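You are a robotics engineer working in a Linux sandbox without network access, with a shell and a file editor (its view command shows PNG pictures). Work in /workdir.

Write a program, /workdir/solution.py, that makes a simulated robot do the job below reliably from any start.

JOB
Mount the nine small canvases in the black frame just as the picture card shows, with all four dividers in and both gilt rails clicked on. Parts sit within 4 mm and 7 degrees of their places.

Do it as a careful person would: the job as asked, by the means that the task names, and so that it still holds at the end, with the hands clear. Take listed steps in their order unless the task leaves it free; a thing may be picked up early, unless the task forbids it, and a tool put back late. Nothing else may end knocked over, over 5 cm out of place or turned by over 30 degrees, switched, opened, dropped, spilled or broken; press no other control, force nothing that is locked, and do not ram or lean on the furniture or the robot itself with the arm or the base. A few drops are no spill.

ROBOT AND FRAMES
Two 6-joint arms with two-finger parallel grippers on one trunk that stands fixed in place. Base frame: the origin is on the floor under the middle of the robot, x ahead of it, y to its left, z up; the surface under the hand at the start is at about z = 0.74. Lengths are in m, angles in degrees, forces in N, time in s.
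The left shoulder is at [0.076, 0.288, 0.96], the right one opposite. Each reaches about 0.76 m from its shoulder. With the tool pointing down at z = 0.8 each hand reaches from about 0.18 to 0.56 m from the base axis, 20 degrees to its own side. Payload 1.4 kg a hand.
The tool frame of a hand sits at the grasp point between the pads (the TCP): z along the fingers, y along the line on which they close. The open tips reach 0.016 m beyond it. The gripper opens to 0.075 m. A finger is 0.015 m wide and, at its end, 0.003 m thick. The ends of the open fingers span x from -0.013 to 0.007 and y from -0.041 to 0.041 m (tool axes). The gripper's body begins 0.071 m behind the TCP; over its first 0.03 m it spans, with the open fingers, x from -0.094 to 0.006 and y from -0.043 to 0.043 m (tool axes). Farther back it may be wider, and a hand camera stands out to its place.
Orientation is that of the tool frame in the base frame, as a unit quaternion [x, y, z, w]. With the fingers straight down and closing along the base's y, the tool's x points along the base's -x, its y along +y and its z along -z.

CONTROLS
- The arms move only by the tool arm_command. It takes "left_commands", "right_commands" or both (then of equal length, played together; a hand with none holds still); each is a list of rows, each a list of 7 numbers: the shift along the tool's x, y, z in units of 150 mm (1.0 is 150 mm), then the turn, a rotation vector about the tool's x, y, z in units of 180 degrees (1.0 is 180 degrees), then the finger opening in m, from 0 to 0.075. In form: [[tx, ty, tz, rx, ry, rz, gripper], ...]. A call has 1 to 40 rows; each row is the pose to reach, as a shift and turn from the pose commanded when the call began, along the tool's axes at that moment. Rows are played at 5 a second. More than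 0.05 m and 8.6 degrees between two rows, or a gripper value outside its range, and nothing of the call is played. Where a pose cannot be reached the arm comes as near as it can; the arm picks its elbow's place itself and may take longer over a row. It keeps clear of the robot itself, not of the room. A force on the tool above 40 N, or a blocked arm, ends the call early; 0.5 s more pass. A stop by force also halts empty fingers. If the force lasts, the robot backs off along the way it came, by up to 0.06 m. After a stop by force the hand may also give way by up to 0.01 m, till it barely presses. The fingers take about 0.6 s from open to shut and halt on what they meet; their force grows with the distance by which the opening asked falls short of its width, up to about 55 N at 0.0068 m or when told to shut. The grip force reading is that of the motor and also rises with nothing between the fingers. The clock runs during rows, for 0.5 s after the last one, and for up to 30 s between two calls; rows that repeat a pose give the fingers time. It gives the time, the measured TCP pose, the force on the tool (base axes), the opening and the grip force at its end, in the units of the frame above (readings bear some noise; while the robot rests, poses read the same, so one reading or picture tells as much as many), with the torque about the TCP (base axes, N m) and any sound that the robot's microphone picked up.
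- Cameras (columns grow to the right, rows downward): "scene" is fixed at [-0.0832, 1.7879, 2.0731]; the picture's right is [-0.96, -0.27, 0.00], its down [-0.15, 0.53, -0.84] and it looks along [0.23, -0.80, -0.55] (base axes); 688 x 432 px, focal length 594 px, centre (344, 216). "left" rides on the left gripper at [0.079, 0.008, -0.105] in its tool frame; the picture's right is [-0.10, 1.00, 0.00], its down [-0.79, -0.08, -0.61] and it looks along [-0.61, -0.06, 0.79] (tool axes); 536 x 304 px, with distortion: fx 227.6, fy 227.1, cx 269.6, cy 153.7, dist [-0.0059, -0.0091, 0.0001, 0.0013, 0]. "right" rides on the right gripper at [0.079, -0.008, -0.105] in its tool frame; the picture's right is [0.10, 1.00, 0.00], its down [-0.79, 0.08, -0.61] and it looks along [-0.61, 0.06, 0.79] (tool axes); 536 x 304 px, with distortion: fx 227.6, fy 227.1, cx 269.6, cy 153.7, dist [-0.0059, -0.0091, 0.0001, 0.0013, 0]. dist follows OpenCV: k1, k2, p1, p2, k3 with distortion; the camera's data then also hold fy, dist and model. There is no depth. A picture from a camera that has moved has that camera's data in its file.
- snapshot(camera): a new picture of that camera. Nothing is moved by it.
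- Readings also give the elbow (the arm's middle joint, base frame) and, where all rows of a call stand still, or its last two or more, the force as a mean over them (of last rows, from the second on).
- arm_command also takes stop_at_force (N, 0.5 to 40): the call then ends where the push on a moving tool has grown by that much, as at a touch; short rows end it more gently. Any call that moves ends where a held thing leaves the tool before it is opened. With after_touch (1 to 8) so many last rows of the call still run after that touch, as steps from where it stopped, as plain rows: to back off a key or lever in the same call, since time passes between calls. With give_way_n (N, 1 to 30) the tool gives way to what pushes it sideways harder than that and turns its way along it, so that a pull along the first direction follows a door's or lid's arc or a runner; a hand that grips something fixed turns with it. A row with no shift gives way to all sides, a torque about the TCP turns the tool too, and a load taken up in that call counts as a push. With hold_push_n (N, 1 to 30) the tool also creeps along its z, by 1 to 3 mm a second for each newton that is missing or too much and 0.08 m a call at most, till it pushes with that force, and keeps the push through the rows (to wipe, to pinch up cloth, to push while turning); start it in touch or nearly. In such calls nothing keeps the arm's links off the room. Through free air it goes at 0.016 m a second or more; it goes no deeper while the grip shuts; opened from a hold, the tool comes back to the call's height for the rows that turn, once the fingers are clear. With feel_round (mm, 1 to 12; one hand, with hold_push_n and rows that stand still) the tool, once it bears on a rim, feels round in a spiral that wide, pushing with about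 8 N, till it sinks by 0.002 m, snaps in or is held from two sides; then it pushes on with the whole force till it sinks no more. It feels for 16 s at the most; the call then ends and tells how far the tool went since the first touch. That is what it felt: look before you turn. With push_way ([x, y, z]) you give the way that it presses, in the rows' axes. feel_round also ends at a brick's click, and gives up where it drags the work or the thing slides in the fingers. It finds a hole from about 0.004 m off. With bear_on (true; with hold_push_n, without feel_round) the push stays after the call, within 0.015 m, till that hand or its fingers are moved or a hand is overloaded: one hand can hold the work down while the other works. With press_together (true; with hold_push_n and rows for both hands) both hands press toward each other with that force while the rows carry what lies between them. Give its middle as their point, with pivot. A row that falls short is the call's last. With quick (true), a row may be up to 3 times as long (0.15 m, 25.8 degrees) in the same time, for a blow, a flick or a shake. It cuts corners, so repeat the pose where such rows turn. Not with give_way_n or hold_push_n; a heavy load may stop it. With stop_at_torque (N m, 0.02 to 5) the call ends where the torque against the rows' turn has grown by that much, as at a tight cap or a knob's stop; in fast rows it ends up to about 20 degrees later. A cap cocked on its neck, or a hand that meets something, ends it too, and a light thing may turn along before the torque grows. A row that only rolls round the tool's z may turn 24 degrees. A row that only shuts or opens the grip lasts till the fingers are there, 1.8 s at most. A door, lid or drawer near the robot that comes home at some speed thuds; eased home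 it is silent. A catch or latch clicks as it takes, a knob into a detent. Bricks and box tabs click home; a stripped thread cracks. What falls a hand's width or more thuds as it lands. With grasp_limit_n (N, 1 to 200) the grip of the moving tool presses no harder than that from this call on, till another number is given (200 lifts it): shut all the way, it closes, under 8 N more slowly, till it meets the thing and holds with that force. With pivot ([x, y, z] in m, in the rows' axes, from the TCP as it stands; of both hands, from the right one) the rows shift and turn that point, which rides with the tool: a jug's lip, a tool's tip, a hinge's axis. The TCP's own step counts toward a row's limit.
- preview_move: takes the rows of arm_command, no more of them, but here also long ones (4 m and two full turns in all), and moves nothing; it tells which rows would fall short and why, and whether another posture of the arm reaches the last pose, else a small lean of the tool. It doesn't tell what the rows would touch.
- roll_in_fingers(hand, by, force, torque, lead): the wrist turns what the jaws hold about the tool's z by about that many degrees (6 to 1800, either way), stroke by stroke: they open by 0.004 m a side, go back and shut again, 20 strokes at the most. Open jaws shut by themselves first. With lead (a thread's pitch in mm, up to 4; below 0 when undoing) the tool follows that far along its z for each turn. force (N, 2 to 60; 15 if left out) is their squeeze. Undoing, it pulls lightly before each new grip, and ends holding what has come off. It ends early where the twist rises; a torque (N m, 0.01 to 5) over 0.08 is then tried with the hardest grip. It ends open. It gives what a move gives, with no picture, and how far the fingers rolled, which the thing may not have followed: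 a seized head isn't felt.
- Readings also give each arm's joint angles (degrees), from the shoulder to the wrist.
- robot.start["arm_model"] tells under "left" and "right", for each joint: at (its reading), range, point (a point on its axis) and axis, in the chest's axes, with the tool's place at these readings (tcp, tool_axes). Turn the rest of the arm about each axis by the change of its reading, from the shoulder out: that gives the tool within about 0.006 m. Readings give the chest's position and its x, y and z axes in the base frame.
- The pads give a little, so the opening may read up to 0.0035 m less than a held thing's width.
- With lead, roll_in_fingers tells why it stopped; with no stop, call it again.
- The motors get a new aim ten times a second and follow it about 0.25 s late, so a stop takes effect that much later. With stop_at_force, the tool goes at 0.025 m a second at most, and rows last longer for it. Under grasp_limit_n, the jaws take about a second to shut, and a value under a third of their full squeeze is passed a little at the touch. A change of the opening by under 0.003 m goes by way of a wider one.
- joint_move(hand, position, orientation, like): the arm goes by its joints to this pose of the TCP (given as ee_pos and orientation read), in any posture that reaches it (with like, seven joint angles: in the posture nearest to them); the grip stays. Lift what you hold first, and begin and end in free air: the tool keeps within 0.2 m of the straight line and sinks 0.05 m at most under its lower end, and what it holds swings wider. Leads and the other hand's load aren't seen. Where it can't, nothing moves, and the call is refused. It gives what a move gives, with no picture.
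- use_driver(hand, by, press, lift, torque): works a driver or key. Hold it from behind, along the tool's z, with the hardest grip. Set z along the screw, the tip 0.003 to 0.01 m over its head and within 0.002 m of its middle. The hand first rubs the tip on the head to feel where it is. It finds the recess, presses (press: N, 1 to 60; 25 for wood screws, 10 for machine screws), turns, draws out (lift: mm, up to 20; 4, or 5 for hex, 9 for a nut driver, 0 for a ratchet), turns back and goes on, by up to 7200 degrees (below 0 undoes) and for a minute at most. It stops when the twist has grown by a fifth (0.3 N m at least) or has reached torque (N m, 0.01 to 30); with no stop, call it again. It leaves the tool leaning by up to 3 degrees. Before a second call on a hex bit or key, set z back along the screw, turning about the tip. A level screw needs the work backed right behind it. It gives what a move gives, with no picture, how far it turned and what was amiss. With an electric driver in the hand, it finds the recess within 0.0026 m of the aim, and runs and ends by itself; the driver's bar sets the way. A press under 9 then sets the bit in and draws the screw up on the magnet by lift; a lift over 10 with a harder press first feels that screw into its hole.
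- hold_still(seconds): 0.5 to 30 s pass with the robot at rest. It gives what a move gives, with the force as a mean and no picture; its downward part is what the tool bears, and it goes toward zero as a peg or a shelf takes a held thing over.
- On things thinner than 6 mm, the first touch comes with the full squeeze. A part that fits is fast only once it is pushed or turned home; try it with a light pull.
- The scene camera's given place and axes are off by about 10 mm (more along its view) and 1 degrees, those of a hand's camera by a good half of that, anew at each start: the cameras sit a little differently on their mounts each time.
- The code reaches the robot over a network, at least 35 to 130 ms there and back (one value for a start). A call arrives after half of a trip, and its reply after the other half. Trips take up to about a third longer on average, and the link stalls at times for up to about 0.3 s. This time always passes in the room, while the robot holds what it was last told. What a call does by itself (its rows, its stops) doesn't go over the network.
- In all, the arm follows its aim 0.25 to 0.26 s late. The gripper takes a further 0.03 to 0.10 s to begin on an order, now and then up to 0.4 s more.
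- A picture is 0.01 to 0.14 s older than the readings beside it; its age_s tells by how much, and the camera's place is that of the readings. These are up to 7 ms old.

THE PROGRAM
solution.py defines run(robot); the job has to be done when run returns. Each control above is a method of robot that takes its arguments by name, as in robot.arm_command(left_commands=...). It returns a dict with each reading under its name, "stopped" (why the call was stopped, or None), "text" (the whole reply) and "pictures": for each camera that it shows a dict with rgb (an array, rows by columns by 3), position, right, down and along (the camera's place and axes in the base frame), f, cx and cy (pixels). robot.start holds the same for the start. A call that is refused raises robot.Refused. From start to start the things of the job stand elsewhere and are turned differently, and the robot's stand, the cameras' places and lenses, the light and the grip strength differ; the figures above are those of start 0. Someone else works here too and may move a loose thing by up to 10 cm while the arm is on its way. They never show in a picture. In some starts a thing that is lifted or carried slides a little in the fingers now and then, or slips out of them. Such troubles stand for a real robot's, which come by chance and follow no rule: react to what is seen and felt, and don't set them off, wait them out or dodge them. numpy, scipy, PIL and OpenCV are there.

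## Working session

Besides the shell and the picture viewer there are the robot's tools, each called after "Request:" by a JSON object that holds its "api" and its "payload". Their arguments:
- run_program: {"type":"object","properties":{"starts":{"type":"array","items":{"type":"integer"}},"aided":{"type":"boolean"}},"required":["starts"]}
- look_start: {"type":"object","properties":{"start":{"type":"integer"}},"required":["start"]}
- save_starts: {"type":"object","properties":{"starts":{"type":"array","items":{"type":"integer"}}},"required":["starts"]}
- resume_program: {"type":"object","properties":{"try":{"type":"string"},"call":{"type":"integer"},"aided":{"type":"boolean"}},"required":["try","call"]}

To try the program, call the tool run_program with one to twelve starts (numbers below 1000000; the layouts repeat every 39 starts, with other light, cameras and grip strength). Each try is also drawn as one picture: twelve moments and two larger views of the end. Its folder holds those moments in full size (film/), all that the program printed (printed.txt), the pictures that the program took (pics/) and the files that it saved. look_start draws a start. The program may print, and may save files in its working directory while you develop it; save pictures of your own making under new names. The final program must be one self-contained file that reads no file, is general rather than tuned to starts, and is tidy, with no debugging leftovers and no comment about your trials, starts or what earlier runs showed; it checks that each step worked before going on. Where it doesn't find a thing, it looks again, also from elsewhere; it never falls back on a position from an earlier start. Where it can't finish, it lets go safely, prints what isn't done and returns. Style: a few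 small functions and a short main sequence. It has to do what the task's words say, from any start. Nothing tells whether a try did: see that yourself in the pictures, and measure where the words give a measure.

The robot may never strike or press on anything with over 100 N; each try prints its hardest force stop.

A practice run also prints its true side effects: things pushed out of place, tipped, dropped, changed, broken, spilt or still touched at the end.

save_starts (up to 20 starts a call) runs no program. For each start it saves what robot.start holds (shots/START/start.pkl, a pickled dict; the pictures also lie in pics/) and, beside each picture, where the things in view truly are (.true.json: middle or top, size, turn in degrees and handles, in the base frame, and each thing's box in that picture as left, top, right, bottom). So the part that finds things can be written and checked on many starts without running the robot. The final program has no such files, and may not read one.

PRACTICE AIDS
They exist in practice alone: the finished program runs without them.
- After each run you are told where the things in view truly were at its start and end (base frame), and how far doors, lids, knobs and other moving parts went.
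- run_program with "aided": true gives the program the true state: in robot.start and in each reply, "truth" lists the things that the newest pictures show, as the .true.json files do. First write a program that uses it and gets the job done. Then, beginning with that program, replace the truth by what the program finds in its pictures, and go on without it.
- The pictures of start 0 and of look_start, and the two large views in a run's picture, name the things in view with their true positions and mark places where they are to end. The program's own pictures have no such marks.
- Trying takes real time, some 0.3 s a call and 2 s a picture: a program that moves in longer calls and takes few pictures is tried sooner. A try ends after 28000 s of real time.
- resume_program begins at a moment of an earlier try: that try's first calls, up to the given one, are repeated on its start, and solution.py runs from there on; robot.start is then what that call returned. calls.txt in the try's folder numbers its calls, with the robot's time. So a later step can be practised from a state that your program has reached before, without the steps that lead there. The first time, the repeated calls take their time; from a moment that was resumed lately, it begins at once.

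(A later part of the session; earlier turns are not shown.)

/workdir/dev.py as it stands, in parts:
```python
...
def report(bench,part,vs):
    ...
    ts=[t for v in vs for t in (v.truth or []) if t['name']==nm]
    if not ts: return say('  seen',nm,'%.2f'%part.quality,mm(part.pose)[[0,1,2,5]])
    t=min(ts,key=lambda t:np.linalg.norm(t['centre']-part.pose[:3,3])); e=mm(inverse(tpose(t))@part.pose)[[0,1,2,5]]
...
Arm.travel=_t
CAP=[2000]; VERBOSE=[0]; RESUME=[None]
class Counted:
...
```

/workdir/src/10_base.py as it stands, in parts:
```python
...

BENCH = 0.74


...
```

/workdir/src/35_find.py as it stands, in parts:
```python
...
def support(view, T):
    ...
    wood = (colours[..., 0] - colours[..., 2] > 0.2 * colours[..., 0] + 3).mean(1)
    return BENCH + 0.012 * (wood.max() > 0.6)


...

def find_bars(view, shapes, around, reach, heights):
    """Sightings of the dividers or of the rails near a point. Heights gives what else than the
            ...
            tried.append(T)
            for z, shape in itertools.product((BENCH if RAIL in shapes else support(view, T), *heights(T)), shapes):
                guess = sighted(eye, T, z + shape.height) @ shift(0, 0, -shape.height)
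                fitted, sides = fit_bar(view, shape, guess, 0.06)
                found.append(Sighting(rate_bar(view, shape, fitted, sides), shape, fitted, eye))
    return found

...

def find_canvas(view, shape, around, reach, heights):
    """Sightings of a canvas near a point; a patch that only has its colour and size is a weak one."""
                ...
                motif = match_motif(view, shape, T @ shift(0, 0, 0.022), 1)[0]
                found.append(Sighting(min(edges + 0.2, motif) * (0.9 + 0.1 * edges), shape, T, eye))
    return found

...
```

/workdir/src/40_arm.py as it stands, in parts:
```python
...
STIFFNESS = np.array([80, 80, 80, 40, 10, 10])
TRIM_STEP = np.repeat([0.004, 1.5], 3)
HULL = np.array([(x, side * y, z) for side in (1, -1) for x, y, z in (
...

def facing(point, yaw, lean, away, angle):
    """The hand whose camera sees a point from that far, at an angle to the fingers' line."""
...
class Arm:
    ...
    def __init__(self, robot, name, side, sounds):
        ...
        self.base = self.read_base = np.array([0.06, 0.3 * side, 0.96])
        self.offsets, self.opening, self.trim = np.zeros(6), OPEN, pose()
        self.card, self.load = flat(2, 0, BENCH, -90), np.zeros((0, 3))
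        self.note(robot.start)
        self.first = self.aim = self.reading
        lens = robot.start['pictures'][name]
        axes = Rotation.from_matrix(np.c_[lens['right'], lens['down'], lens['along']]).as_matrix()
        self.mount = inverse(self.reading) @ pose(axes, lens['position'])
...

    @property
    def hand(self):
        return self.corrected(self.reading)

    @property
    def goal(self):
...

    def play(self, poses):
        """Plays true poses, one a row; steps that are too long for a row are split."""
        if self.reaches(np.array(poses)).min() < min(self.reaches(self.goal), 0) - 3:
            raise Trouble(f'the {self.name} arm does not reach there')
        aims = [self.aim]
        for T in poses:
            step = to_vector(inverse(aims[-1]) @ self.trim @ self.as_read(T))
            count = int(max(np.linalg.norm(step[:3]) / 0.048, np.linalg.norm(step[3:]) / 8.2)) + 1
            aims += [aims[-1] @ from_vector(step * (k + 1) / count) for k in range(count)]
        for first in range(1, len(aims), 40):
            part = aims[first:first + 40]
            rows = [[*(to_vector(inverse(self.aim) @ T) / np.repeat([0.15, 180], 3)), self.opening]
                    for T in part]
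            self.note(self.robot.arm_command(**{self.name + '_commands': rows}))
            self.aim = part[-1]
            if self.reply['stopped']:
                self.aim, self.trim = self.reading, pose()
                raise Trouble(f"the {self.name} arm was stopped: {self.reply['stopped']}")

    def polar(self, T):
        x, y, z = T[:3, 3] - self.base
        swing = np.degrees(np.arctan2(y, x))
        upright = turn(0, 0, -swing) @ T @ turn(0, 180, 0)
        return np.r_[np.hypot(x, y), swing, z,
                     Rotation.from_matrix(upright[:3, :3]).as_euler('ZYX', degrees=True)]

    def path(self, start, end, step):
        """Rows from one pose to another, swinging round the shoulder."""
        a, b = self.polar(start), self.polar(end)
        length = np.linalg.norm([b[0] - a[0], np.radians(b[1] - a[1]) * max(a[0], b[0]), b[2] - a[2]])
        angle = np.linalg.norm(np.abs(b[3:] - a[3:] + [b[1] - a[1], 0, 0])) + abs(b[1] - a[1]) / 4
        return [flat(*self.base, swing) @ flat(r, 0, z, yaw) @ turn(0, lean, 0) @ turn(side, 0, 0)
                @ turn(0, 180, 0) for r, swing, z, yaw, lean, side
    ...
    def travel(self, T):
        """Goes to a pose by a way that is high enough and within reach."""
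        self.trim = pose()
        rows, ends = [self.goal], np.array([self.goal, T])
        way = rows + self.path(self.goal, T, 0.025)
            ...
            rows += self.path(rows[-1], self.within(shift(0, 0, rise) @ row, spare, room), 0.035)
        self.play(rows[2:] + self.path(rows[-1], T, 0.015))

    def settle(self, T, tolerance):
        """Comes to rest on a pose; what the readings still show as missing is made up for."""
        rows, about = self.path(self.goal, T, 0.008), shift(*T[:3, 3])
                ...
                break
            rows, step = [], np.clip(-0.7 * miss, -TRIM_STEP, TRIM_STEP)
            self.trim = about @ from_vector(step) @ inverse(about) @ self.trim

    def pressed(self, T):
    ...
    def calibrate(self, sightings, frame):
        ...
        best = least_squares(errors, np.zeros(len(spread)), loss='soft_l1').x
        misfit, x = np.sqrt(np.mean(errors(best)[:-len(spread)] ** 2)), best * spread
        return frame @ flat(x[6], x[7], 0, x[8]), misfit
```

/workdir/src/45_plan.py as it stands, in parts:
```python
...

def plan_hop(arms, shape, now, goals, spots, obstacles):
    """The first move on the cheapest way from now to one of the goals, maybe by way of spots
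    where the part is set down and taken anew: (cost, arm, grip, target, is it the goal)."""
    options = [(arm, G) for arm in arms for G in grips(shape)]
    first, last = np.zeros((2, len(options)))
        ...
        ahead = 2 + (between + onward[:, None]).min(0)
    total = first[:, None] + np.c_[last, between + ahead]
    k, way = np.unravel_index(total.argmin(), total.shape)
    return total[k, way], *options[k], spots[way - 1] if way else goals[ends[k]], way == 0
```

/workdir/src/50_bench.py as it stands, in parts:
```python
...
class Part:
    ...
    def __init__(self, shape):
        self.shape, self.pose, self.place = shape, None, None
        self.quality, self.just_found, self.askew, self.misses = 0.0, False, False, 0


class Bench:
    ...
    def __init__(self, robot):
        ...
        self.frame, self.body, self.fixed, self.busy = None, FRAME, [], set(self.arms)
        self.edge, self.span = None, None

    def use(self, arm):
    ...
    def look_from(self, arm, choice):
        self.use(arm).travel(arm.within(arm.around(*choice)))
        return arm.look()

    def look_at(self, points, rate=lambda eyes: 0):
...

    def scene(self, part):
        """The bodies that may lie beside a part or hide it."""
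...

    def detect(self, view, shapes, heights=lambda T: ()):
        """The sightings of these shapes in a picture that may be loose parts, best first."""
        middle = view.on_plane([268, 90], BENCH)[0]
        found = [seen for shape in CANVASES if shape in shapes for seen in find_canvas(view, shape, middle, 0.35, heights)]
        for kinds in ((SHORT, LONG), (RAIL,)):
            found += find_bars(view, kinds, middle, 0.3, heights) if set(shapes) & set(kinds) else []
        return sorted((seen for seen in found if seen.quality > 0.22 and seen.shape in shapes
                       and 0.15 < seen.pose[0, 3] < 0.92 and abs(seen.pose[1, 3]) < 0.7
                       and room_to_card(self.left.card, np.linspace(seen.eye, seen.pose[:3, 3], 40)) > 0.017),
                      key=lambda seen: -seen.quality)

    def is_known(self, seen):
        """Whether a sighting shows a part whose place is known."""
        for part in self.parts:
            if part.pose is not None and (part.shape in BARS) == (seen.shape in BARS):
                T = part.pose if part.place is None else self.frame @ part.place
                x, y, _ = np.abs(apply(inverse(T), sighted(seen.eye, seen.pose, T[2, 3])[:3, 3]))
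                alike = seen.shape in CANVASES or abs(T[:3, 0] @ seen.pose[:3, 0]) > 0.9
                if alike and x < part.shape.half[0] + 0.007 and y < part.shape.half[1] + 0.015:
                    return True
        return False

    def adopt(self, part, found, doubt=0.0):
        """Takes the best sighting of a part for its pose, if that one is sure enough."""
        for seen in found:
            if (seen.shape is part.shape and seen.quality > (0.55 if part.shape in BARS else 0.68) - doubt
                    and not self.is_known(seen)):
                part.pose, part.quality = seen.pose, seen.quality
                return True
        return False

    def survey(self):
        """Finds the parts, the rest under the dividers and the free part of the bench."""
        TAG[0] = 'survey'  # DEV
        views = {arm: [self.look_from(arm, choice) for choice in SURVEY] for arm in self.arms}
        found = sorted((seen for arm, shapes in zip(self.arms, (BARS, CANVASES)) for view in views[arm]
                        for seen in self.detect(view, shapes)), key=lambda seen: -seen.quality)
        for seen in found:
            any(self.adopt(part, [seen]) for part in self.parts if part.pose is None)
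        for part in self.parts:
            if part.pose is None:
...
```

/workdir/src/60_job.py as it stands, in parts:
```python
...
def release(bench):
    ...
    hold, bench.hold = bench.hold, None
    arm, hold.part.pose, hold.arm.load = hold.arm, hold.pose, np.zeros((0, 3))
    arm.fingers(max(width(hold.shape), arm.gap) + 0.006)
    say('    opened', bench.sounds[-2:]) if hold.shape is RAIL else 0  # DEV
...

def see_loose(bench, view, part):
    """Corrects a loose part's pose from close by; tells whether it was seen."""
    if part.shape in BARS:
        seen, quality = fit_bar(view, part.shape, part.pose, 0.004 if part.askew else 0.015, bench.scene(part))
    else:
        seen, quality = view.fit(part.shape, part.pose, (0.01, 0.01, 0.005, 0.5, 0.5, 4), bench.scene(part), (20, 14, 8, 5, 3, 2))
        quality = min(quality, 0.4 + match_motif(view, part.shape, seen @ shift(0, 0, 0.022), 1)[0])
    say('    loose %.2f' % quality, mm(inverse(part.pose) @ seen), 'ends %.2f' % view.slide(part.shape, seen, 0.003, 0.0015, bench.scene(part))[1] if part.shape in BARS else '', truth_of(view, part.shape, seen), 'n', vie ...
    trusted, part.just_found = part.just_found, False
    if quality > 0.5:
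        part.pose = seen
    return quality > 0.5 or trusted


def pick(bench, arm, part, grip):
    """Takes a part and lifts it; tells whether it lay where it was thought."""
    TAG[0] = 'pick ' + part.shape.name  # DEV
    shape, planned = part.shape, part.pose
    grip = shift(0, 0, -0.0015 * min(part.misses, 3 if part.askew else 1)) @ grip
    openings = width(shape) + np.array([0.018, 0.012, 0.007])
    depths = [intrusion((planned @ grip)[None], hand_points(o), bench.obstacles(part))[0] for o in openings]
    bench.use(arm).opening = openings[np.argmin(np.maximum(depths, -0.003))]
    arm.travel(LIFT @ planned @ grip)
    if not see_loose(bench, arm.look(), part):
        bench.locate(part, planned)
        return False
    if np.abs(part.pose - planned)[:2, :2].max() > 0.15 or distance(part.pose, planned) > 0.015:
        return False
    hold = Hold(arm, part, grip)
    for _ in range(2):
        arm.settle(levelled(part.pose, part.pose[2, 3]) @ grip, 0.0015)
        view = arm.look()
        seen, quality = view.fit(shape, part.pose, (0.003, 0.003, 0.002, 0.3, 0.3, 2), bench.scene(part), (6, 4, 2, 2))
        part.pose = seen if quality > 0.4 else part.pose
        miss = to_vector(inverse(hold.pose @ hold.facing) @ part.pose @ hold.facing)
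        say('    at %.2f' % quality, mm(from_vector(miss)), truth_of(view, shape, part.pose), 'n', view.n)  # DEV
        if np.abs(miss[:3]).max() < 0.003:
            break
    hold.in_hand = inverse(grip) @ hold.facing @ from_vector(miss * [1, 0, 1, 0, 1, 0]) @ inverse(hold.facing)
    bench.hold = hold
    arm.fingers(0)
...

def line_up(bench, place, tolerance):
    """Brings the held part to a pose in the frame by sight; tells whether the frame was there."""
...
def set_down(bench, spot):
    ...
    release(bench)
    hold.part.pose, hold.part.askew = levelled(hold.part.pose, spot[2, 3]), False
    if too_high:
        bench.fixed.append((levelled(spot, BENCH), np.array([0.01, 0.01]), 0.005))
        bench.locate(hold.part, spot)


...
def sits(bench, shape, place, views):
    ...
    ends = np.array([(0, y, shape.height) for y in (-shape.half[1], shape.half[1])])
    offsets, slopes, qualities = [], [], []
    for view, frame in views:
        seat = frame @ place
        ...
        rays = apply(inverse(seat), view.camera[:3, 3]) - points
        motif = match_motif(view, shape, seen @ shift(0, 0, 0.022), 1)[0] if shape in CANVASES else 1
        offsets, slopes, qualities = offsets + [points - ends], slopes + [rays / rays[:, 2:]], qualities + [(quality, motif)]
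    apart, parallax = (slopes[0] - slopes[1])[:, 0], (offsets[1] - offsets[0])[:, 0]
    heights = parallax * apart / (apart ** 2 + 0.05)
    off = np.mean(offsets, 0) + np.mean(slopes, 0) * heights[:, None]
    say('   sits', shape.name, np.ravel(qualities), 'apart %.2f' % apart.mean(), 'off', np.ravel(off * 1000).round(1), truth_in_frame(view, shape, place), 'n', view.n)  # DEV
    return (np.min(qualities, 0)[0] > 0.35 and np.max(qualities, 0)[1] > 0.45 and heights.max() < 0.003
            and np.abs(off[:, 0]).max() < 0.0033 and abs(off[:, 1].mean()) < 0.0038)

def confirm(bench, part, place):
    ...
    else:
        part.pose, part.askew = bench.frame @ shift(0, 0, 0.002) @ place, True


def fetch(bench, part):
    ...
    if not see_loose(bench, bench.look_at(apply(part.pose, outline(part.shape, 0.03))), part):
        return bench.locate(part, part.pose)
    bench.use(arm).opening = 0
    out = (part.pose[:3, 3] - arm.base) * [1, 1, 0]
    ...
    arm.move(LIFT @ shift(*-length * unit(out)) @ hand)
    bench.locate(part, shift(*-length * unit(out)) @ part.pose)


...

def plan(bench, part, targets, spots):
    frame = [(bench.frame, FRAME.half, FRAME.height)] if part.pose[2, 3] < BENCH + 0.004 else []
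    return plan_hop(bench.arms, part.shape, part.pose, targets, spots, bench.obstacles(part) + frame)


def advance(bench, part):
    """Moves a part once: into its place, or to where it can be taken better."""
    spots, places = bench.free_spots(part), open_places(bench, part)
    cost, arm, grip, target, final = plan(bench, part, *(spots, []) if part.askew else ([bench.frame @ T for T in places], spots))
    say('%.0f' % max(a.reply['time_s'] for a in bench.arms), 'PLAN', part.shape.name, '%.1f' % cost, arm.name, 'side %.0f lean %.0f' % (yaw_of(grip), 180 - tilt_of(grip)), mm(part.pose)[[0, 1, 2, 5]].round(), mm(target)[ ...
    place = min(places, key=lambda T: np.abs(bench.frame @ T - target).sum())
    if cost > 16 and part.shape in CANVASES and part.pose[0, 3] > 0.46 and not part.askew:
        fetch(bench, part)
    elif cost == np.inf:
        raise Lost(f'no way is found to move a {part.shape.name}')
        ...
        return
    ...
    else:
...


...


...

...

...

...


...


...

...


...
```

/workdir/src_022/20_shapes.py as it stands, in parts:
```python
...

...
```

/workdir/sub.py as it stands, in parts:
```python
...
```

```bash
cd /workdir && cp -r src src_023 && cat > ed1.py <<'E'
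from sub import sub
sub('20_shapes.py',("BARS = (SHORT, LONG, RAIL)\n","DIVIDERS, BARS = (SHORT, LONG), (SHORT, LONG, RAIL)\n"))
sub('35_find.py',
("""def find_bars(view, shapes, around, reach, heights):""",
'''def divider_kind(view, T):
    """Grey or white, from close by: only a grey one has its notches on top, as dark steps."""
    line = view.pixels(apply(T, np.linspace((0, -0.065, 0.01), (0, 0.065, 0.01), 261)))
    level, shown = np.log(sample(view.sharp.mean(2), line) + 10), view.shows(line)
    dips = (np.minimum(level[:-20], level[20:]) - level[10:-10])[shown[:-20] & shown[20:]]
    say('    dip %.2f shown %.2f' % (dips.max(initial=0), shown.mean()))  # DEV
    return SHORT if dips.max(initial=0) > 0.35 else LONG if shown.mean() > 0.8 else None


def find_bars(view, shapes, around, reach, heights):'''),
("""            for z, shape in itertools.product((BENCH if RAIL in shapes else support(view, T), *heights(T)), shapes):
                guess = sighted(eye, T, z + shape.height) @ shift(0, 0, -shape.height)
                fitted, sides = fit_bar(view, shape, guess, 0.06)
                found.append(Sighting(rate_bar(view, shape, fitted, sides), shape, fitted, eye))
""",
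"""            likely = BENCH if RAIL in shapes else support(view, T)
            for z, shape in itertools.product((likely, *heights(T)), shapes):
                guess = sighted(eye, T, z + shape.height) @ shift(0, 0, -shape.height)
                fitted, sides = fit_bar(view, shape, guess, 0.06)
                weight = 1.15 if z == likely > BENCH else 1 - 3 * (z - BENCH)
                found.append(Sighting(weight * rate_bar(view, shape, fitted, sides), shape, fitted, eye))
"""),
("""def find_canvas(view""",
'''def motif_turns(view, shape, T):
    """How well the motif shows on a canvas at a pose, and at its three quarter turns."""
    return np.array([match_motif(view, shape, T @ flat(0, 0, shape.height, 90 * k), 1)[0] for k in range(4)])


def find_canvas(view'''),
("""                found.append(Sighting(min(edges + 0.2, motif) * (0.9 + 0.1 * edges), shape, T, eye))
""",
"""                quality = max(min(edges + 0.2, motif) * (0.9 + 0.1 * edges), 0.6 * edges * (motif > 0.2))
                found.append(Sighting(quality * (1 - z + BENCH), shape, T, eye))
"""))
sub('40_arm.py',
("TRIM_STEP = np.repeat([0.004, 1.5], 3)","MOST_TRIM = np.repeat([0.007, 2.5], 3)"),
("""def facing(point""",'''def in_steps(start, poses):
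    """The poses, with more between them where a step is too long for one row."""
    rows = [start]
    for T in poses:
        step = to_vector(inverse(rows[-1]) @ T)
        count = int(max(np.linalg.norm(step[:3]) / 0.048, np.linalg.norm(step[3:]) / 8.2)) + 1
        rows += [rows[-1] @ from_vector(step * (k + 1) / count) for k in range(count)]
    return rows[1:]


def facing(point'''),
("self.offsets, self.opening, self.trim = np.zeros(6), OPEN, pose()","self.offsets, self.opening, self.trim, self.adrift = np.zeros(6), OPEN, np.zeros(6), False"),
("""        self.first = self.aim = self.reading
""","""        self.first = self.aim = self.reading
        self.goal = self.hand
"""),
("""    @property
    def goal(self):
        return self.corrected(inverse(self.trim) @ self.aim)

""",""),
)
s=open('/workdir/src/40_arm.py').read()
a=s.index("    def play(self"); b=s.index("    def polar(")
s=s[:a]+'''    def play(self, poses):
        """Plays true poses, one a row. A row that falls short ends its call; the rest follow."""
        if self.reaches(np.array(poses)).min() < min(self.reaches(self.goal), 0) - 3:
            raise Trouble(f'the {self.name} arm does not reach there')
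        aims = [shift(*self.trim[:3] + T[:3, 3]) @ turn(*self.trim[3:]) @ pose(T[:3, :3])
                for T in map(self.as_read, poses)]
        self.goal, shortfalls = poses[-1], 0
        while aims:
            aims = in_steps(self.aim, aims)
            rows = [[*(to_vector(inverse(self.aim) @ T) / np.repeat([0.15, 180], 3)), self.opening]
                    for T in aims[:40]]
            self.note(self.robot.arm_command(**{self.name + '_commands': rows}))
            short = re.search(r'out of reach\\D*(\\d+)', self.reply['text'])
            done, shortfalls = int(short[1]) if short else len(rows), shortfalls + bool(short)
            self.aim, aims = aims[done - 1], aims[done:]
            if short or self.reply['stopped']:
                self.aim, self.adrift = self.reading, True
            if shortfalls > 8 or self.reply['stopped']:
                self.goal, self.trim = self.hand, np.zeros(6)
                raise Trouble(f"the {self.name} arm is stopped: {self.reply['stopped'] or 'no room'}")

    def anchor(self):
        """Rows count from the last aim, which a call that ends early blurs: this sets it anew."""
        say('    anchor', self.name, self.adrift, mm(inverse(self.aim) @ self.reading))  # DEV
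        with contextlib.suppress(self.robot.Refused):
            self.note(self.robot.joint_move(
                hand=self.name, position=self.aim[:3, 3].tolist(), like=list(self.reply[self.name + '_joint angles']),
                orientation=Rotation.from_matrix(self.aim[:3, :3]).as_quat().tolist()))
            self.adrift = bool(self.reply['stopped'])
            say('    anchored', mm(inverse(self.aim) @ self.reading))  # DEV

'''+s[b:]
open('/workdir/src/40_arm.py','w').write(s)
sub('40_arm.py',
("        self.trim = pose()\n        rows, ends","        self.trim, self.goal = np.zeros(6), self.corrected(self.aim)\n        rows, ends"),
("""        self.play(rows[2:] + self.path(rows[-1], T, 0.015))
""","""        self.play(rows[2:] + self.path(rows[-1], T, 0.015))
        if self.adrift or np.linalg.norm((self.aim - self.reading)[:3, 3]) > 0.007:
            self.anchor()
"""),
("""            rows, step = [], np.clip(-0.7 * miss, -TRIM_STEP, TRIM_STEP)
            self.trim = about @ from_vector(step) @ inverse(about) @ self.trim
""","""            rows, self.trim = [], np.clip(self.trim - 0.7 * miss, -MOST_TRIM, MOST_TRIM)
"""),
("""        misfit, x = np.sqrt(np.mean(errors(best)[:-len(spread)] ** 2)), best * spread
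""","""        misfit, x = np.sqrt(np.mean(errors(best)[:-len(spread)] ** 2)), best * spread
        self.goal = self.corrected(self.aim)
"""))
sub('45_plan.py',
("def plan_hop(arms, shape, now, goals, spots, obstacles):","def plan_hop(arms, shape, now, goals, spots, obstacles, failures):"),
("""    where the part is set down and taken anew: (cost, arm, grip, target, is it the goal).\"\"\"""",
 """    where the part is set down and taken anew: (cost, arm, grip, target, is it the goal).
    The more failures there were, the more the choice of grip is varied.\"\"\""""),
("""    total = first[:, None] + np.c_[last, between + ahead]
    k, way = np.unravel_index(total.argmin(), total.shape)
""","""    total = first[:, None] + np.c_[last, between + ahead]
    whim = max(failures - 1, 0) * np.random.default_rng(failures).random((len(options), 1))
    k, way = np.unravel_index(np.argmin(total + whim), total.shape)
"""))
s=open('/workdir/src/50_bench.py').read()
a=s.index("    def detect(self")
s=s[:a]+'''    def detect(self, view, shapes, heights=lambda T: ()):
        """The sightings of these shapes in a picture that may be loose parts, best first."""
        middle = view.on_plane([268, 90], BENCH)[0]
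        found = [seen for shape in CANVASES if shape in shapes for seen in find_canvas(view, shape, middle, 0.35, heights)]
        for kinds in (DIVIDERS, (RAIL,)):
            found += find_bars(view, kinds, middle, 0.3, heights) if set(shapes) & set(kinds) else []
        return sorted((seen for seen in found if seen.quality > 0.22
                       and 0.15 < seen.pose[0, 3] < 0.92 and abs(seen.pose[1, 3]) < 0.7
                       and room_to_card(self.left.card, np.linspace(seen.eye, seen.pose[:3, 3], 40)) > 0.017),
                      key=lambda seen: -seen.quality)

    def is_known(self, seen):
        """Whether a sighting shows a part whose place is known."""
        for part in self.parts:
            if part.pose is not None and (part.shape in BARS) == (seen.shape in BARS):
                T = part.pose if part.place is None else self.frame @ part.place
                x, y, _ = np.abs(apply(inverse(T), sighted(seen.eye, seen.pose, T[2, 3])[:3, 3]))
                alike = abs(T[:3, 0] @ seen.pose[:3, 0]) > 0.9 if seen.shape in BARS else seen.quality < 0.68
                if alike and x < part.shape.half[0] + 0.007 and y < part.shape.half[1] + 0.015:
                    return True
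        return False

    def adopt(self, found, doubt=0.0):
        """Gives the missing parts the poses of their sure sightings; returns the unsure ones."""
        for seen in found:
            part = next((part for part in self.missing() if part.shape is seen.shape), None)
            if part and seen.quality > (0.55 if part.shape in BARS else 0.68) - doubt and not self.is_known(seen):
                beside = [(self.frame, FRAME.half, 1)] + [(other.pose, other.shape.half, 1) for other in self.loose()]
                height = seen.pose[2, 3] - BENCH
                on_rest = part.shape in DIVIDERS and abs(height - REST_HEIGHT) < 0.005
                part.askew = (intrusion(seen.pose[None], outline(part.shape), beside)[0] > 0
                              or (height > 0.005 and not on_rest))
                part.pose, part.just_found = seen.pose, doubt > 0
                if on_rest and not part.askew:
                    self.add_rest(part)
                say('  found', part.shape.name, mm(part.pose), '%.2f' % seen.quality, 'askew' * bool(part.askew))  # DEV
        wanted = [part.shape for part in self.missing()]
        return [seen for seen in found if seen.shape in wanted and not self.is_known(seen)]

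    def add_rest(self, divider):
        self.fixed.append((levelled(divider.pose, BENCH), np.array([0.024, 0.075]), REST_HEIGHT))

    def survey(self):
        """Finds the parts, the rest under the dividers and the free part of the bench."""
        TAG[0] = 'survey'  # DEV
        views = {arm: [self.look_from(arm, choice) for choice in SURVEY] for arm in self.arms}
        found = [seen for arm, shapes in zip(self.arms, (BARS, CANVASES)) for view in views[arm]
                 for seen in self.detect(view, shapes)]
        self.hints = [seen.pose for seen in self.adopt(sorted(found, key=lambda seen: -seen.quality))[:6]]
        self.locate()
        for part in self.parts: report(self, part, sum(views.values(), []))  # DEV
        self.edge = find_bench_edge(views[self.left] + views[self.right])
        ys = np.concatenate([apply(part.pose, outline(part.shape))[:, 1] for part in self.loose()])
        self.span = max(ys.min(), -0.5), min(ys.max() + 0.02, 0.5)
        for part in self.loose():
            if part.shape in DIVIDERS and part.pose[2, 3] < BENCH + 0.007:
                self.add_rest(part)

    def forget(self, part, hint):
        """Notes that a part has to be looked for. Those like it may have moved along with it."""
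        alike = [other for other in self.loose(part) if other.shape is part.shape or {other.shape, part.shape} == set(DIVIDERS)]
        self.hints += [hint] + [other.pose for other in alike]
        for other in (part, *alike):
            other.pose = None

    def look_closely(self, T, earlier):
        """A close picture of what lies round a pose, not from the directions of earlier ones."""
        size = 0.1 if any(part.shape in BARS for part in self.missing()) else 0.07
        square = np.array([(x, y, 0) for x in (-1, 1) for y in (-1, 1)])
        points = np.r_[size * square, 0.03 * square, 0.01 * square] + (*T[:2, 3], BENCH + 0.01)
        return self.look_at(points, lambda eyes: sum(3.0 * (unit(eyes) @ way > 0.94) for way in earlier))

    def locate(self):
        """Looks for the missing parts: near the hints first, then all over the bench."""
        TAG[0] = 'locate'  # DEV
        arms = self.arms if any(part.shape in BARS for part in self.missing()) else self.arms[::-1]
        stations = [(arm, choice) for choices in (SURVEY, CLOSER) for arm in arms for choice in choices]
        looks = []
        while self.missing():
            shapes = [part.shape for part in self.missing()]
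            if self.hints:
                T = self.hints.pop(0)
                earlier = [way for spot, way in looks if distance(spot, T) < 0.05]
                if len(earlier) < 2:
                    view = self.look_closely(T, earlier)
                    looks.append((T, unit(view.camera[:3, 3] - T[:3, 3])))
                    self.hints += [seen.pose for seen in self.adopt(self.detect(view, shapes, self.heights_at), 0.14)[:1]]
            elif stations:
                found = self.detect(self.look_from(*stations.pop(0)), shapes, self.heights_at)
                self.hints = [seen.pose for seen in self.adopt(found)[:2]]
            else:
                raise Lost(f'a {shapes[0].name} is not found')
        self.hints = []
'''
open('/workdir/src/50_bench.py','w').write(s)
sub('50_bench.py',
("        self.quality, self.just_found, self.askew, self.misses = 0.0, False, False, 0\n","        self.just_found, self.askew, self.moves, self.misses, self.failures = False, False, 0, 0, 0\n"),
("        self.edge, self.span = None, None\n","        self.edge, self.span, self.hints, self.current, self.slides = None, None, [], None, 0\n"),
("""        self.use(arm).travel(arm.within(arm.around(*choice)))
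        return arm.look()
""","""        with contextlib.suppress(Trouble):
            self.use(arm).travel(arm.within(arm.around(*choice)))
        return arm.look()
"""),
("""    def scene(self, part):""","""    def missing(self):
        return [part for part in self.parts if part.pose is None]

    def scene(self, part):"""))
sub('10_base.py',("BENCH = 0.74\n","BENCH, REST_HEIGHT = 0.74, 0.012\n"))
sub('35_find.py',("BENCH + 0.012 * (wood","BENCH + REST_HEIGHT * (wood"))
E
python3 ed1.py; sed -i "s/'%.2f'%part.quality,//g" dev.py; grep -n quality dev.py
```

```text
(no output)
```

```bash
cd /workdir && cat > ed2.py <<'E'
from sub import sub
s=open('/workdir/src/60_job.py').read()
a=s.index("def see_loose("); b=s.index("def line_up(")
s=s[:a]+'''def see_loose(bench, view, part):
    """Corrects a loose part's pose from close by; a part that is not there becomes a missing one."""
    shape, trusted, part.just_found = part.shape, part.just_found, False
    if shape in BARS:
        seen, quality = fit_bar(view, shape, part.pose, 0.004 if part.askew else 0.015, bench.scene(part))
    else:
        seen, quality = view.fit(shape, part.pose, (0.01, 0.01, 0.005, 0.5, 0.5, 4), bench.scene(part), (20, 14, 8, 5, 3, 2))
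        motifs = motif_turns(view, shape, seen) + [0.25, 0, 0, 0]
        seen, quality = seen @ turn(0, 0, 90 * motifs.argmax()), min(quality, 0.15 + motifs.max())
    say('    loose %.2f' % quality, mm(inverse(part.pose) @ seen), 'ends %.2f' % view.slide(part.shape, seen, 0.003, 0.0015, bench.scene(part))[1] if part.shape in BARS else motifs, truth_of(view, part.shape, seen), 'n', view.n)  # DEV
    kind = divider_kind(view, seen) if shape in DIVIDERS and quality > 0.5 and not part.askew else shape
    others = [other for other in bench.loose(part) if other.shape is kind and kind is not shape]
    if others:
        say('  WRONG KIND')  # DEV
        bench.forget(part, part.pose)
        others[0].pose, others[0].askew = seen, False
    elif quality > 0.5:
        part.pose = seen
    elif not trusted:
        bench.forget(part, part.pose)
    return part.pose is not None


def close_in(bench, hold, grip):
    """Lowers the open fingers round a part by sight; gives how the part then lies off its aim."""
    arm, part = hold.arm, hold.part
    for _ in range(2):
        arm.settle(levelled(part.pose, part.pose[2, 3]) @ grip, 0.0015)
        view = arm.look()
        seen, quality = view.fit(part.shape, part.pose, (0.003, 0.003, 0.002, 0.3, 0.3, 2), bench.scene(part), (6, 4, 2, 2))
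        part.pose = seen if quality > 0.4 else part.pose
        miss = to_vector(inverse(hold.pose @ hold.facing) @ part.pose @ hold.facing)
        say('    at %.2f' % quality, mm(from_vector(miss)), truth_of(view, part.shape, part.pose), 'n', view.n)  # DEV
        if np.abs(miss[:3]).max() < 0.003:
            break
    return miss


def pick(bench, arm, part, grip):
    """Takes a part and lifts it; tells whether it lay where it was thought."""
    TAG[0] = 'pick ' + part.shape.name  # DEV
    shape, planned = part.shape, part.pose
    deeper = min(0.004 + 0.004 * part.misses, 0.014) if part.askew else 0.0015 * (part.misses > 0)
    grip = shift(0, 0, -deeper) @ grip
    openings = width(shape) + np.array([0.018, 0.012, 0.007])
    depths = [intrusion((planned @ grip)[None], hand_points(o), bench.obstacles(part))[0] for o in openings]
    opening = openings[np.argmin(np.maximum(depths, -0.003))]
    bench.use(arm).opening = OPEN if shape in DIVIDERS else opening
    arm.travel(LIFT @ planned @ grip)
    if (not see_loose(bench, arm.look(), part) or distance(part.pose, planned) > 0.015
            or np.abs(part.pose - planned)[:2, :2].max() > 0.15):
        return False
    if shape in DIVIDERS:
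        arm.fingers(opening)
    hold = Hold(arm, part, grip)
    if part.askew:
        arm.settle(shift(0, 0, 0.016 + deeper) @ levelled(part.pose, part.pose[2, 3]) @ grip, 0.0015)
        arm.move(levelled(part.pose, part.pose[2, 3]) @ grip, 0.004)
        miss = to_vector(inverse(hold.pose @ hold.facing) @ part.pose @ hold.facing)
    else:
        miss = close_in(bench, hold, grip)
        if miss[2] < -0.005:
            raise Trouble(f'the fingers do not get round the {shape.name}')
    hold.in_hand = inverse(grip) @ hold.facing @ from_vector(miss * [1, 0, 1, 0, 1, 0]) @ inverse(hold.facing)
    bench.hold = hold
    arm.fingers(0)
    say('    gap %.1f' % (arm.gap * 1000))  # DEV
    if not hold.gripped:
        part.misses += 1
        raise Trouble(f'the fingers missed the {shape.name}')
    arm.move(LIFT @ arm.goal)
    hold.see(arm.look(), bench.scene(part))
    return True


'''+s[b:]
a=s.index("def plan(bench"); b=s.index("def way_for_frame(")
s=s[:a]+'''def plan(bench, part, targets, spots):
    frame = [(bench.frame, FRAME.half, FRAME.height)] if part.pose[2, 3] < BENCH + 0.004 else []
    return plan_hop(bench.arms, part.shape, part.pose, targets, spots, bench.obstacles(part) + frame, part.failures)


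def advance(bench, part, clear_of=()):
    """Moves a part once: into its place, or to where it lies flat, can be taken better or is clear
    of the frame's way."""
    checkpoint(bench, part)  # DEV
    bench.current, part.moves = part, part.moves + 1
    if part.moves > 24:
        raise Lost(f'a {part.shape.name} does not go into its place')
    spots, places, aside = bench.free_spots(part, clear_of), open_places(bench, part), part.askew or len(clear_of)
    cost, arm, grip, target, final = plan(bench, part, *(spots, []) if aside else ([bench.frame @ T for T in places], spots))
    say('%.0f' % max(a.reply['time_s'] for a in bench.arms), 'PLAN', part.shape.name, '%.1f' % cost, arm.name, 'side %.0f lean %.0f' % (yaw_of(grip), 180 - tilt_of(grip)), mm(part.pose)[[0, 1, 2, 5]].round(), mm(target)[[0, 1, 2, 5]].round(), final and not aside, 'askew' * bool(part.askew))  # DEV
    place = min(places, key=lambda T: np.abs(bench.frame @ T - target).sum())
    if cost > 16 and part.shape in CANVASES and part.pose[0, 3] > 0.46 and not aside:
        fetch(bench, part)
    elif cost == np.inf:
        raise Lost(f'no way is found to move a {part.shape.name}')
    elif not pick(bench, arm, part, grip):
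        return
    elif aside or not final:
        set_down(bench, target)
    elif not insert(bench, place):
        part.failures += 1
        set_down(bench, best_spot(bench))
    else:
        release(bench)
        if part.shape is RAIL:
            press_home(bench, arm, place, grip)
        confirm(bench, part, place)


def let_go(bench):
    """After trouble: sets down what is still held and lifts the empty hand. A part that was in
    the fingers has to be looked for."""
    hold = bench.hold
    if hold and hold.gripped:
        with contextlib.suppress(Trouble):
            hold.arm.move(hold.arm.within(LIFT @ hold.arm.goal))
            set_down(bench, best_spot(bench))
    if bench.hold:
        bench.forget(hold.part, hold.pose)
        with contextlib.suppress(Trouble):
            release(bench)
    for arm in bench.busy:
        with contextlib.suppress(Trouble):
            arm.move(arm.within(shift(0, 0, max(BENCH + 0.1 - arm.hand[2, 3], 0)) @ arm.hand))


'''+s[b:]
a=s.index("def draw_frame_near("); b=s.index("def inspect(")
s=s[:a]+'''def next_part(bench):
    """What lies askew first; then grey dividers, white ones, the canvases from near to far, rails."""
    def rank(part):
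        return (not part.askew, {SHORT: 0, LONG: 1, RAIL: 3}.get(part.shape, 2), part is not bench.current,
                np.linalg.norm(part.pose[:3, 3] - bench.right.base))
    return min(bench.loose(), key=rank)


def next_step(bench):
    """While the frame holds no canvas it is kept where both arms work well; then a part is moved."""
    part, (way, blocking) = next_part(bench), (None, [])
    if bench.slides < 8 and not part.askew and all(other.place is None for other in bench.parts if other.shape in CANVASES):
        way, blocking = way_for_frame(bench)
    if way is None:
        advance(bench, part)
    elif blocking:
        say('CLEAR', mm(bench.frame), mm(way[-1]), [part.shape.name for part in blocking])  # DEV
        advance(bench, min(blocking, key=lambda part: part.pose[1, 3]), way)
    else:
        say('DRAW', mm(bench.frame), mm(way[-1]))  # DEV
        bench.current, bench.slides = None, bench.slides + 1
        slide_frame(bench, way[-1])


'''+s[b:]
a=s.index("def assemble("); b=s.index("def run(")
s=s[:a]+'''def assemble(bench):
    for _ in range(200):
        try:
            bench.locate()
            if not bench.loose():
                inspect(bench)
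            if not bench.loose():
                return
            next_step(bench)
        except Trouble as trouble:
            print('Trouble:', trouble)
            say('  TROUBLE', trouble)  # DEV
            if bench.current:
                bench.current.failures += 1
            let_go(bench)


'''+s[b:]
open('/workdir/src/60_job.py','w').write(s)
sub('60_job.py',
("""    arm, hold.part.pose, hold.arm.load = hold.arm, hold.pose, np.zeros((0, 3))
""","""    arm, hold.arm.load = hold.arm, np.zeros((0, 3))
    if hold.part.pose is not None:
        hold.part.pose = hold.pose
"""),
("""    hold.part.pose, hold.part.askew = levelled(hold.part.pose, spot[2, 3]), False
    if too_high:
        bench.fixed.append((levelled(spot, BENCH), np.array([0.01, 0.01]), 0.005))
        bench.locate(hold.part, spot)
""","""    hold.part.pose, hold.part.askew, hold.part.misses = levelled(hold.part.pose, spot[2, 3]), False, 0
    if too_high:
        bench.fixed.append((levelled(spot, BENCH), np.array([0.01, 0.01]), 0.005))
        bench.forget(hold.part, spot)
"""),
("""        motif = match_motif(view, shape, seen @ shift(0, 0, 0.022), 1)[0] if shape in CANVASES else 1
        offsets, slopes, qualities = offsets + [points - ends], slopes + [rays / rays[:, 2:]], qualities + [(quality, motif)]
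""","""        motifs.append(motif_turns(view, shape, seen) if shape in CANVASES else np.eye(4)[0])
        offsets, slopes, qualities = offsets + [points - ends], slopes + [rays / rays[:, 2:]], qualities + [quality]
"""),
("    offsets, slopes, qualities = [], [], []\n","    offsets, slopes, qualities, motifs = [], [], [], []\n"),
("np.ravel(qualities), 'apart","np.ravel(qualities), np.max(motifs, 0), 'apart"),
("""    return (np.min(qualities, 0)[0] > 0.35 and np.max(qualities, 0)[1] > 0.45 and heights.max() < 0.003
""","""    motifs = np.max(motifs, 0)
    return (min(qualities) > 0.35 and motifs[0] > max(0.15, *motifs[1:]) and heights.max() < 0.003
"""),
("""        part.pose, part.askew = bench.frame @ shift(0, 0, 0.002) @ place, True
""","""        part.pose, part.askew, part.failures = bench.frame @ shift(0, 0, 0.002) @ place, True, part.failures + 1
"""),
("        return bench.locate(part, part.pose)\n","        return\n"),
("    bench.locate(part, shift(*-length * unit(out)) @ part.pose)\n","    bench.forget(part, shift(*-length * unit(out)) @ part.pose)\n"),
("[target], [], bench.obstacles())","[target], [], bench.obstacles(), bench.slides - 1)"),
("if part.shape not in (SHORT, LONG):","if part.shape not in DIVIDERS:"),
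)
E
python3 ed2.py
cat > build.py <<'E'
# concatenates the sources without the DEV lines into final.py
import glob
s=''.join(open(f).read() for f in sorted(glob.glob('/workdir/src/[0-9]*.py')))
s=''.join(l for l in s.splitlines(True) if not l.rstrip().endswith('# DEV'))
open('/workdir/final.py','w').write(s); compile(s,'final','exec')
print(len(s.splitlines()),'lines; longest',max(map(len,s.splitlines())),'over 100:',sum(len(l)>100 for l in s.splitlines()))
E
python3 build.py; python3 -m pyflakes final.py 2>&1 | head
python3 - <<'E'
s=open('/workdir/t32.py').read()
s=s.replace("    b.fixed=[","    b.frame=flat(5,5,BENCH,0); b.fixed=[")
a=s.index("    for p in b.parts:"); e=s.index("    false=")
s=s[:a]+"""    left=b.adopt(found)
    for p in b.parts:
        out.append('%.0f%s'%(err(p.shape,p.pose),'/%.0f'%(p.pose[2,3]*1000) if p.shape in DIVIDERS else '')+'A'*bool(p.askew) if p.pose is not None else 'MISS '+p.shape.name+str([('%.2f/%.0f'%(s.quality,err(s.shape,s.pose))) for s in left if s.shape is p.shape][:4]))
"""+s[e:]
s=s.replace("import sys\n","import sys\nsay=lambda *a:0\n")
open('/workdir/t32.py','w').write(s)
E
python3 t32.py '023_*' '022_*' 2>&1 | cut -c1-330
```

```text
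1703 lines; longest 141 over 100: 136
python3.13: No module named pyflakes
runs/022_start0 [ 771.   66. -102.] 12s 4/751 4/751 3/751 4/752 6 3 4 7 4 6 7 4 4 6 6 FALSE [('grey ', 0.61), ('sun c', 0.42), ('sun c', 0.37), ('bird ', 0.32), ('field', 0.32)]
runs/022_start23 [650.  63. -90.] 12s 2/751 2/751 2/751 2/751 9 7 1 5 2 3 7 3 6 1 5 FALSE [('sun c', 0.31), ('bird ', 0.31), ('field', 0.31), ('bird ', 0.31), ('sun c', 0.31)]
runs/022_start3 [802.   2. -92.] 12s 4/751 5/751 5/752 6/750 7 5 5 7 5 6 8 11 MISS field canvas['0.60/11', '0.32/6', '0.30/26', '0.30/311'] 3 3 FALSE [('sun c', 0.33), ('bird ', 0.32), ('bird ', 0.3), ('bird ', 0.3), ('field', 0.3)]
runs/022_start7 [581. -58. -88.] 13s 6/751 7/751 8/752 7/751 5 5 5 3 6 2 2 6 5 5 8 FALSE [('sun c', 0.35), ('bird ', 0.32), ('field', 0.32), ('bird ', 0.32), ('sun c', 0.32)]
runs/023_start0 [ 771.   66. -102.] 11s 4/751 4/751 4/752 3/752 5 3 6 7 4 7 6 4 4 7 3 FALSE [('sun c', 0.43), ('sun c', 0.36), ('bird ', 0.32), ('field', 0.32), ('sun c', 0.31)]
runs/023_start12 [846. -80. -88.] 11s 5/751 4/751 5/753 5/753 6 5 3 5 6 4 5 0 3 4 4 FALSE [('sun c', 0.32), ('bird ', 0.32), ('field', 0.32), ('sun c', 0.31), ('bird ', 0.31)]
runs/023_start18 [686.  96. -88.] 12s 9/751 9/750 9/752 5/752 8 9 6 8 8 8 11 4 9 8 0 FALSE [('white', 0.65), ('sun c', 0.39), ('bird ', 0.32), ('field', 0.32), ('bird ', 0.31)]
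runs/023_start29 [ 766. -106.  -88.] 11s 2/751 1/750 1/752 5/752 4 1 2 8 3 2 5 1 2 1 3 FALSE [('sun c', 0.43), ('bird ', 0.32), ('field', 0.32), ('barn ', 0.31), ('sun c', 0.31)]
runs/023_start3 [797.  -1. -92.] 11s 4/752 5/751 5/752 5/750 7 5 4 5 5 7 7 10 MISS field canvas['0.60/9', '0.32/5', '0.30/310', '0.29/576'] 4 4 FALSE [('sun c', 0.33), ('sun c', 0.33), ('bird ', 0.32), ('bird ', 0.3), ('field', 0.3)]
runs/023_start7 [581. -61. -90.] 12s 6/750 7/750 8/751 7/751 5 4 5 2 5 2 2 5 4 5 8 FALSE [('sun c', 0.33), ('bird ', 0.32), ('field', 0.32), ('sun c', 0.31), ('bird ', 0.31)]
```

```bash
cd /workdir && echo "exec(open('/workdir/dev.py').read())" > solution.py && sed -i 's/^CAP=\[2000\]/CAP=[3000]/' dev.py
```

```text
(no output)
```

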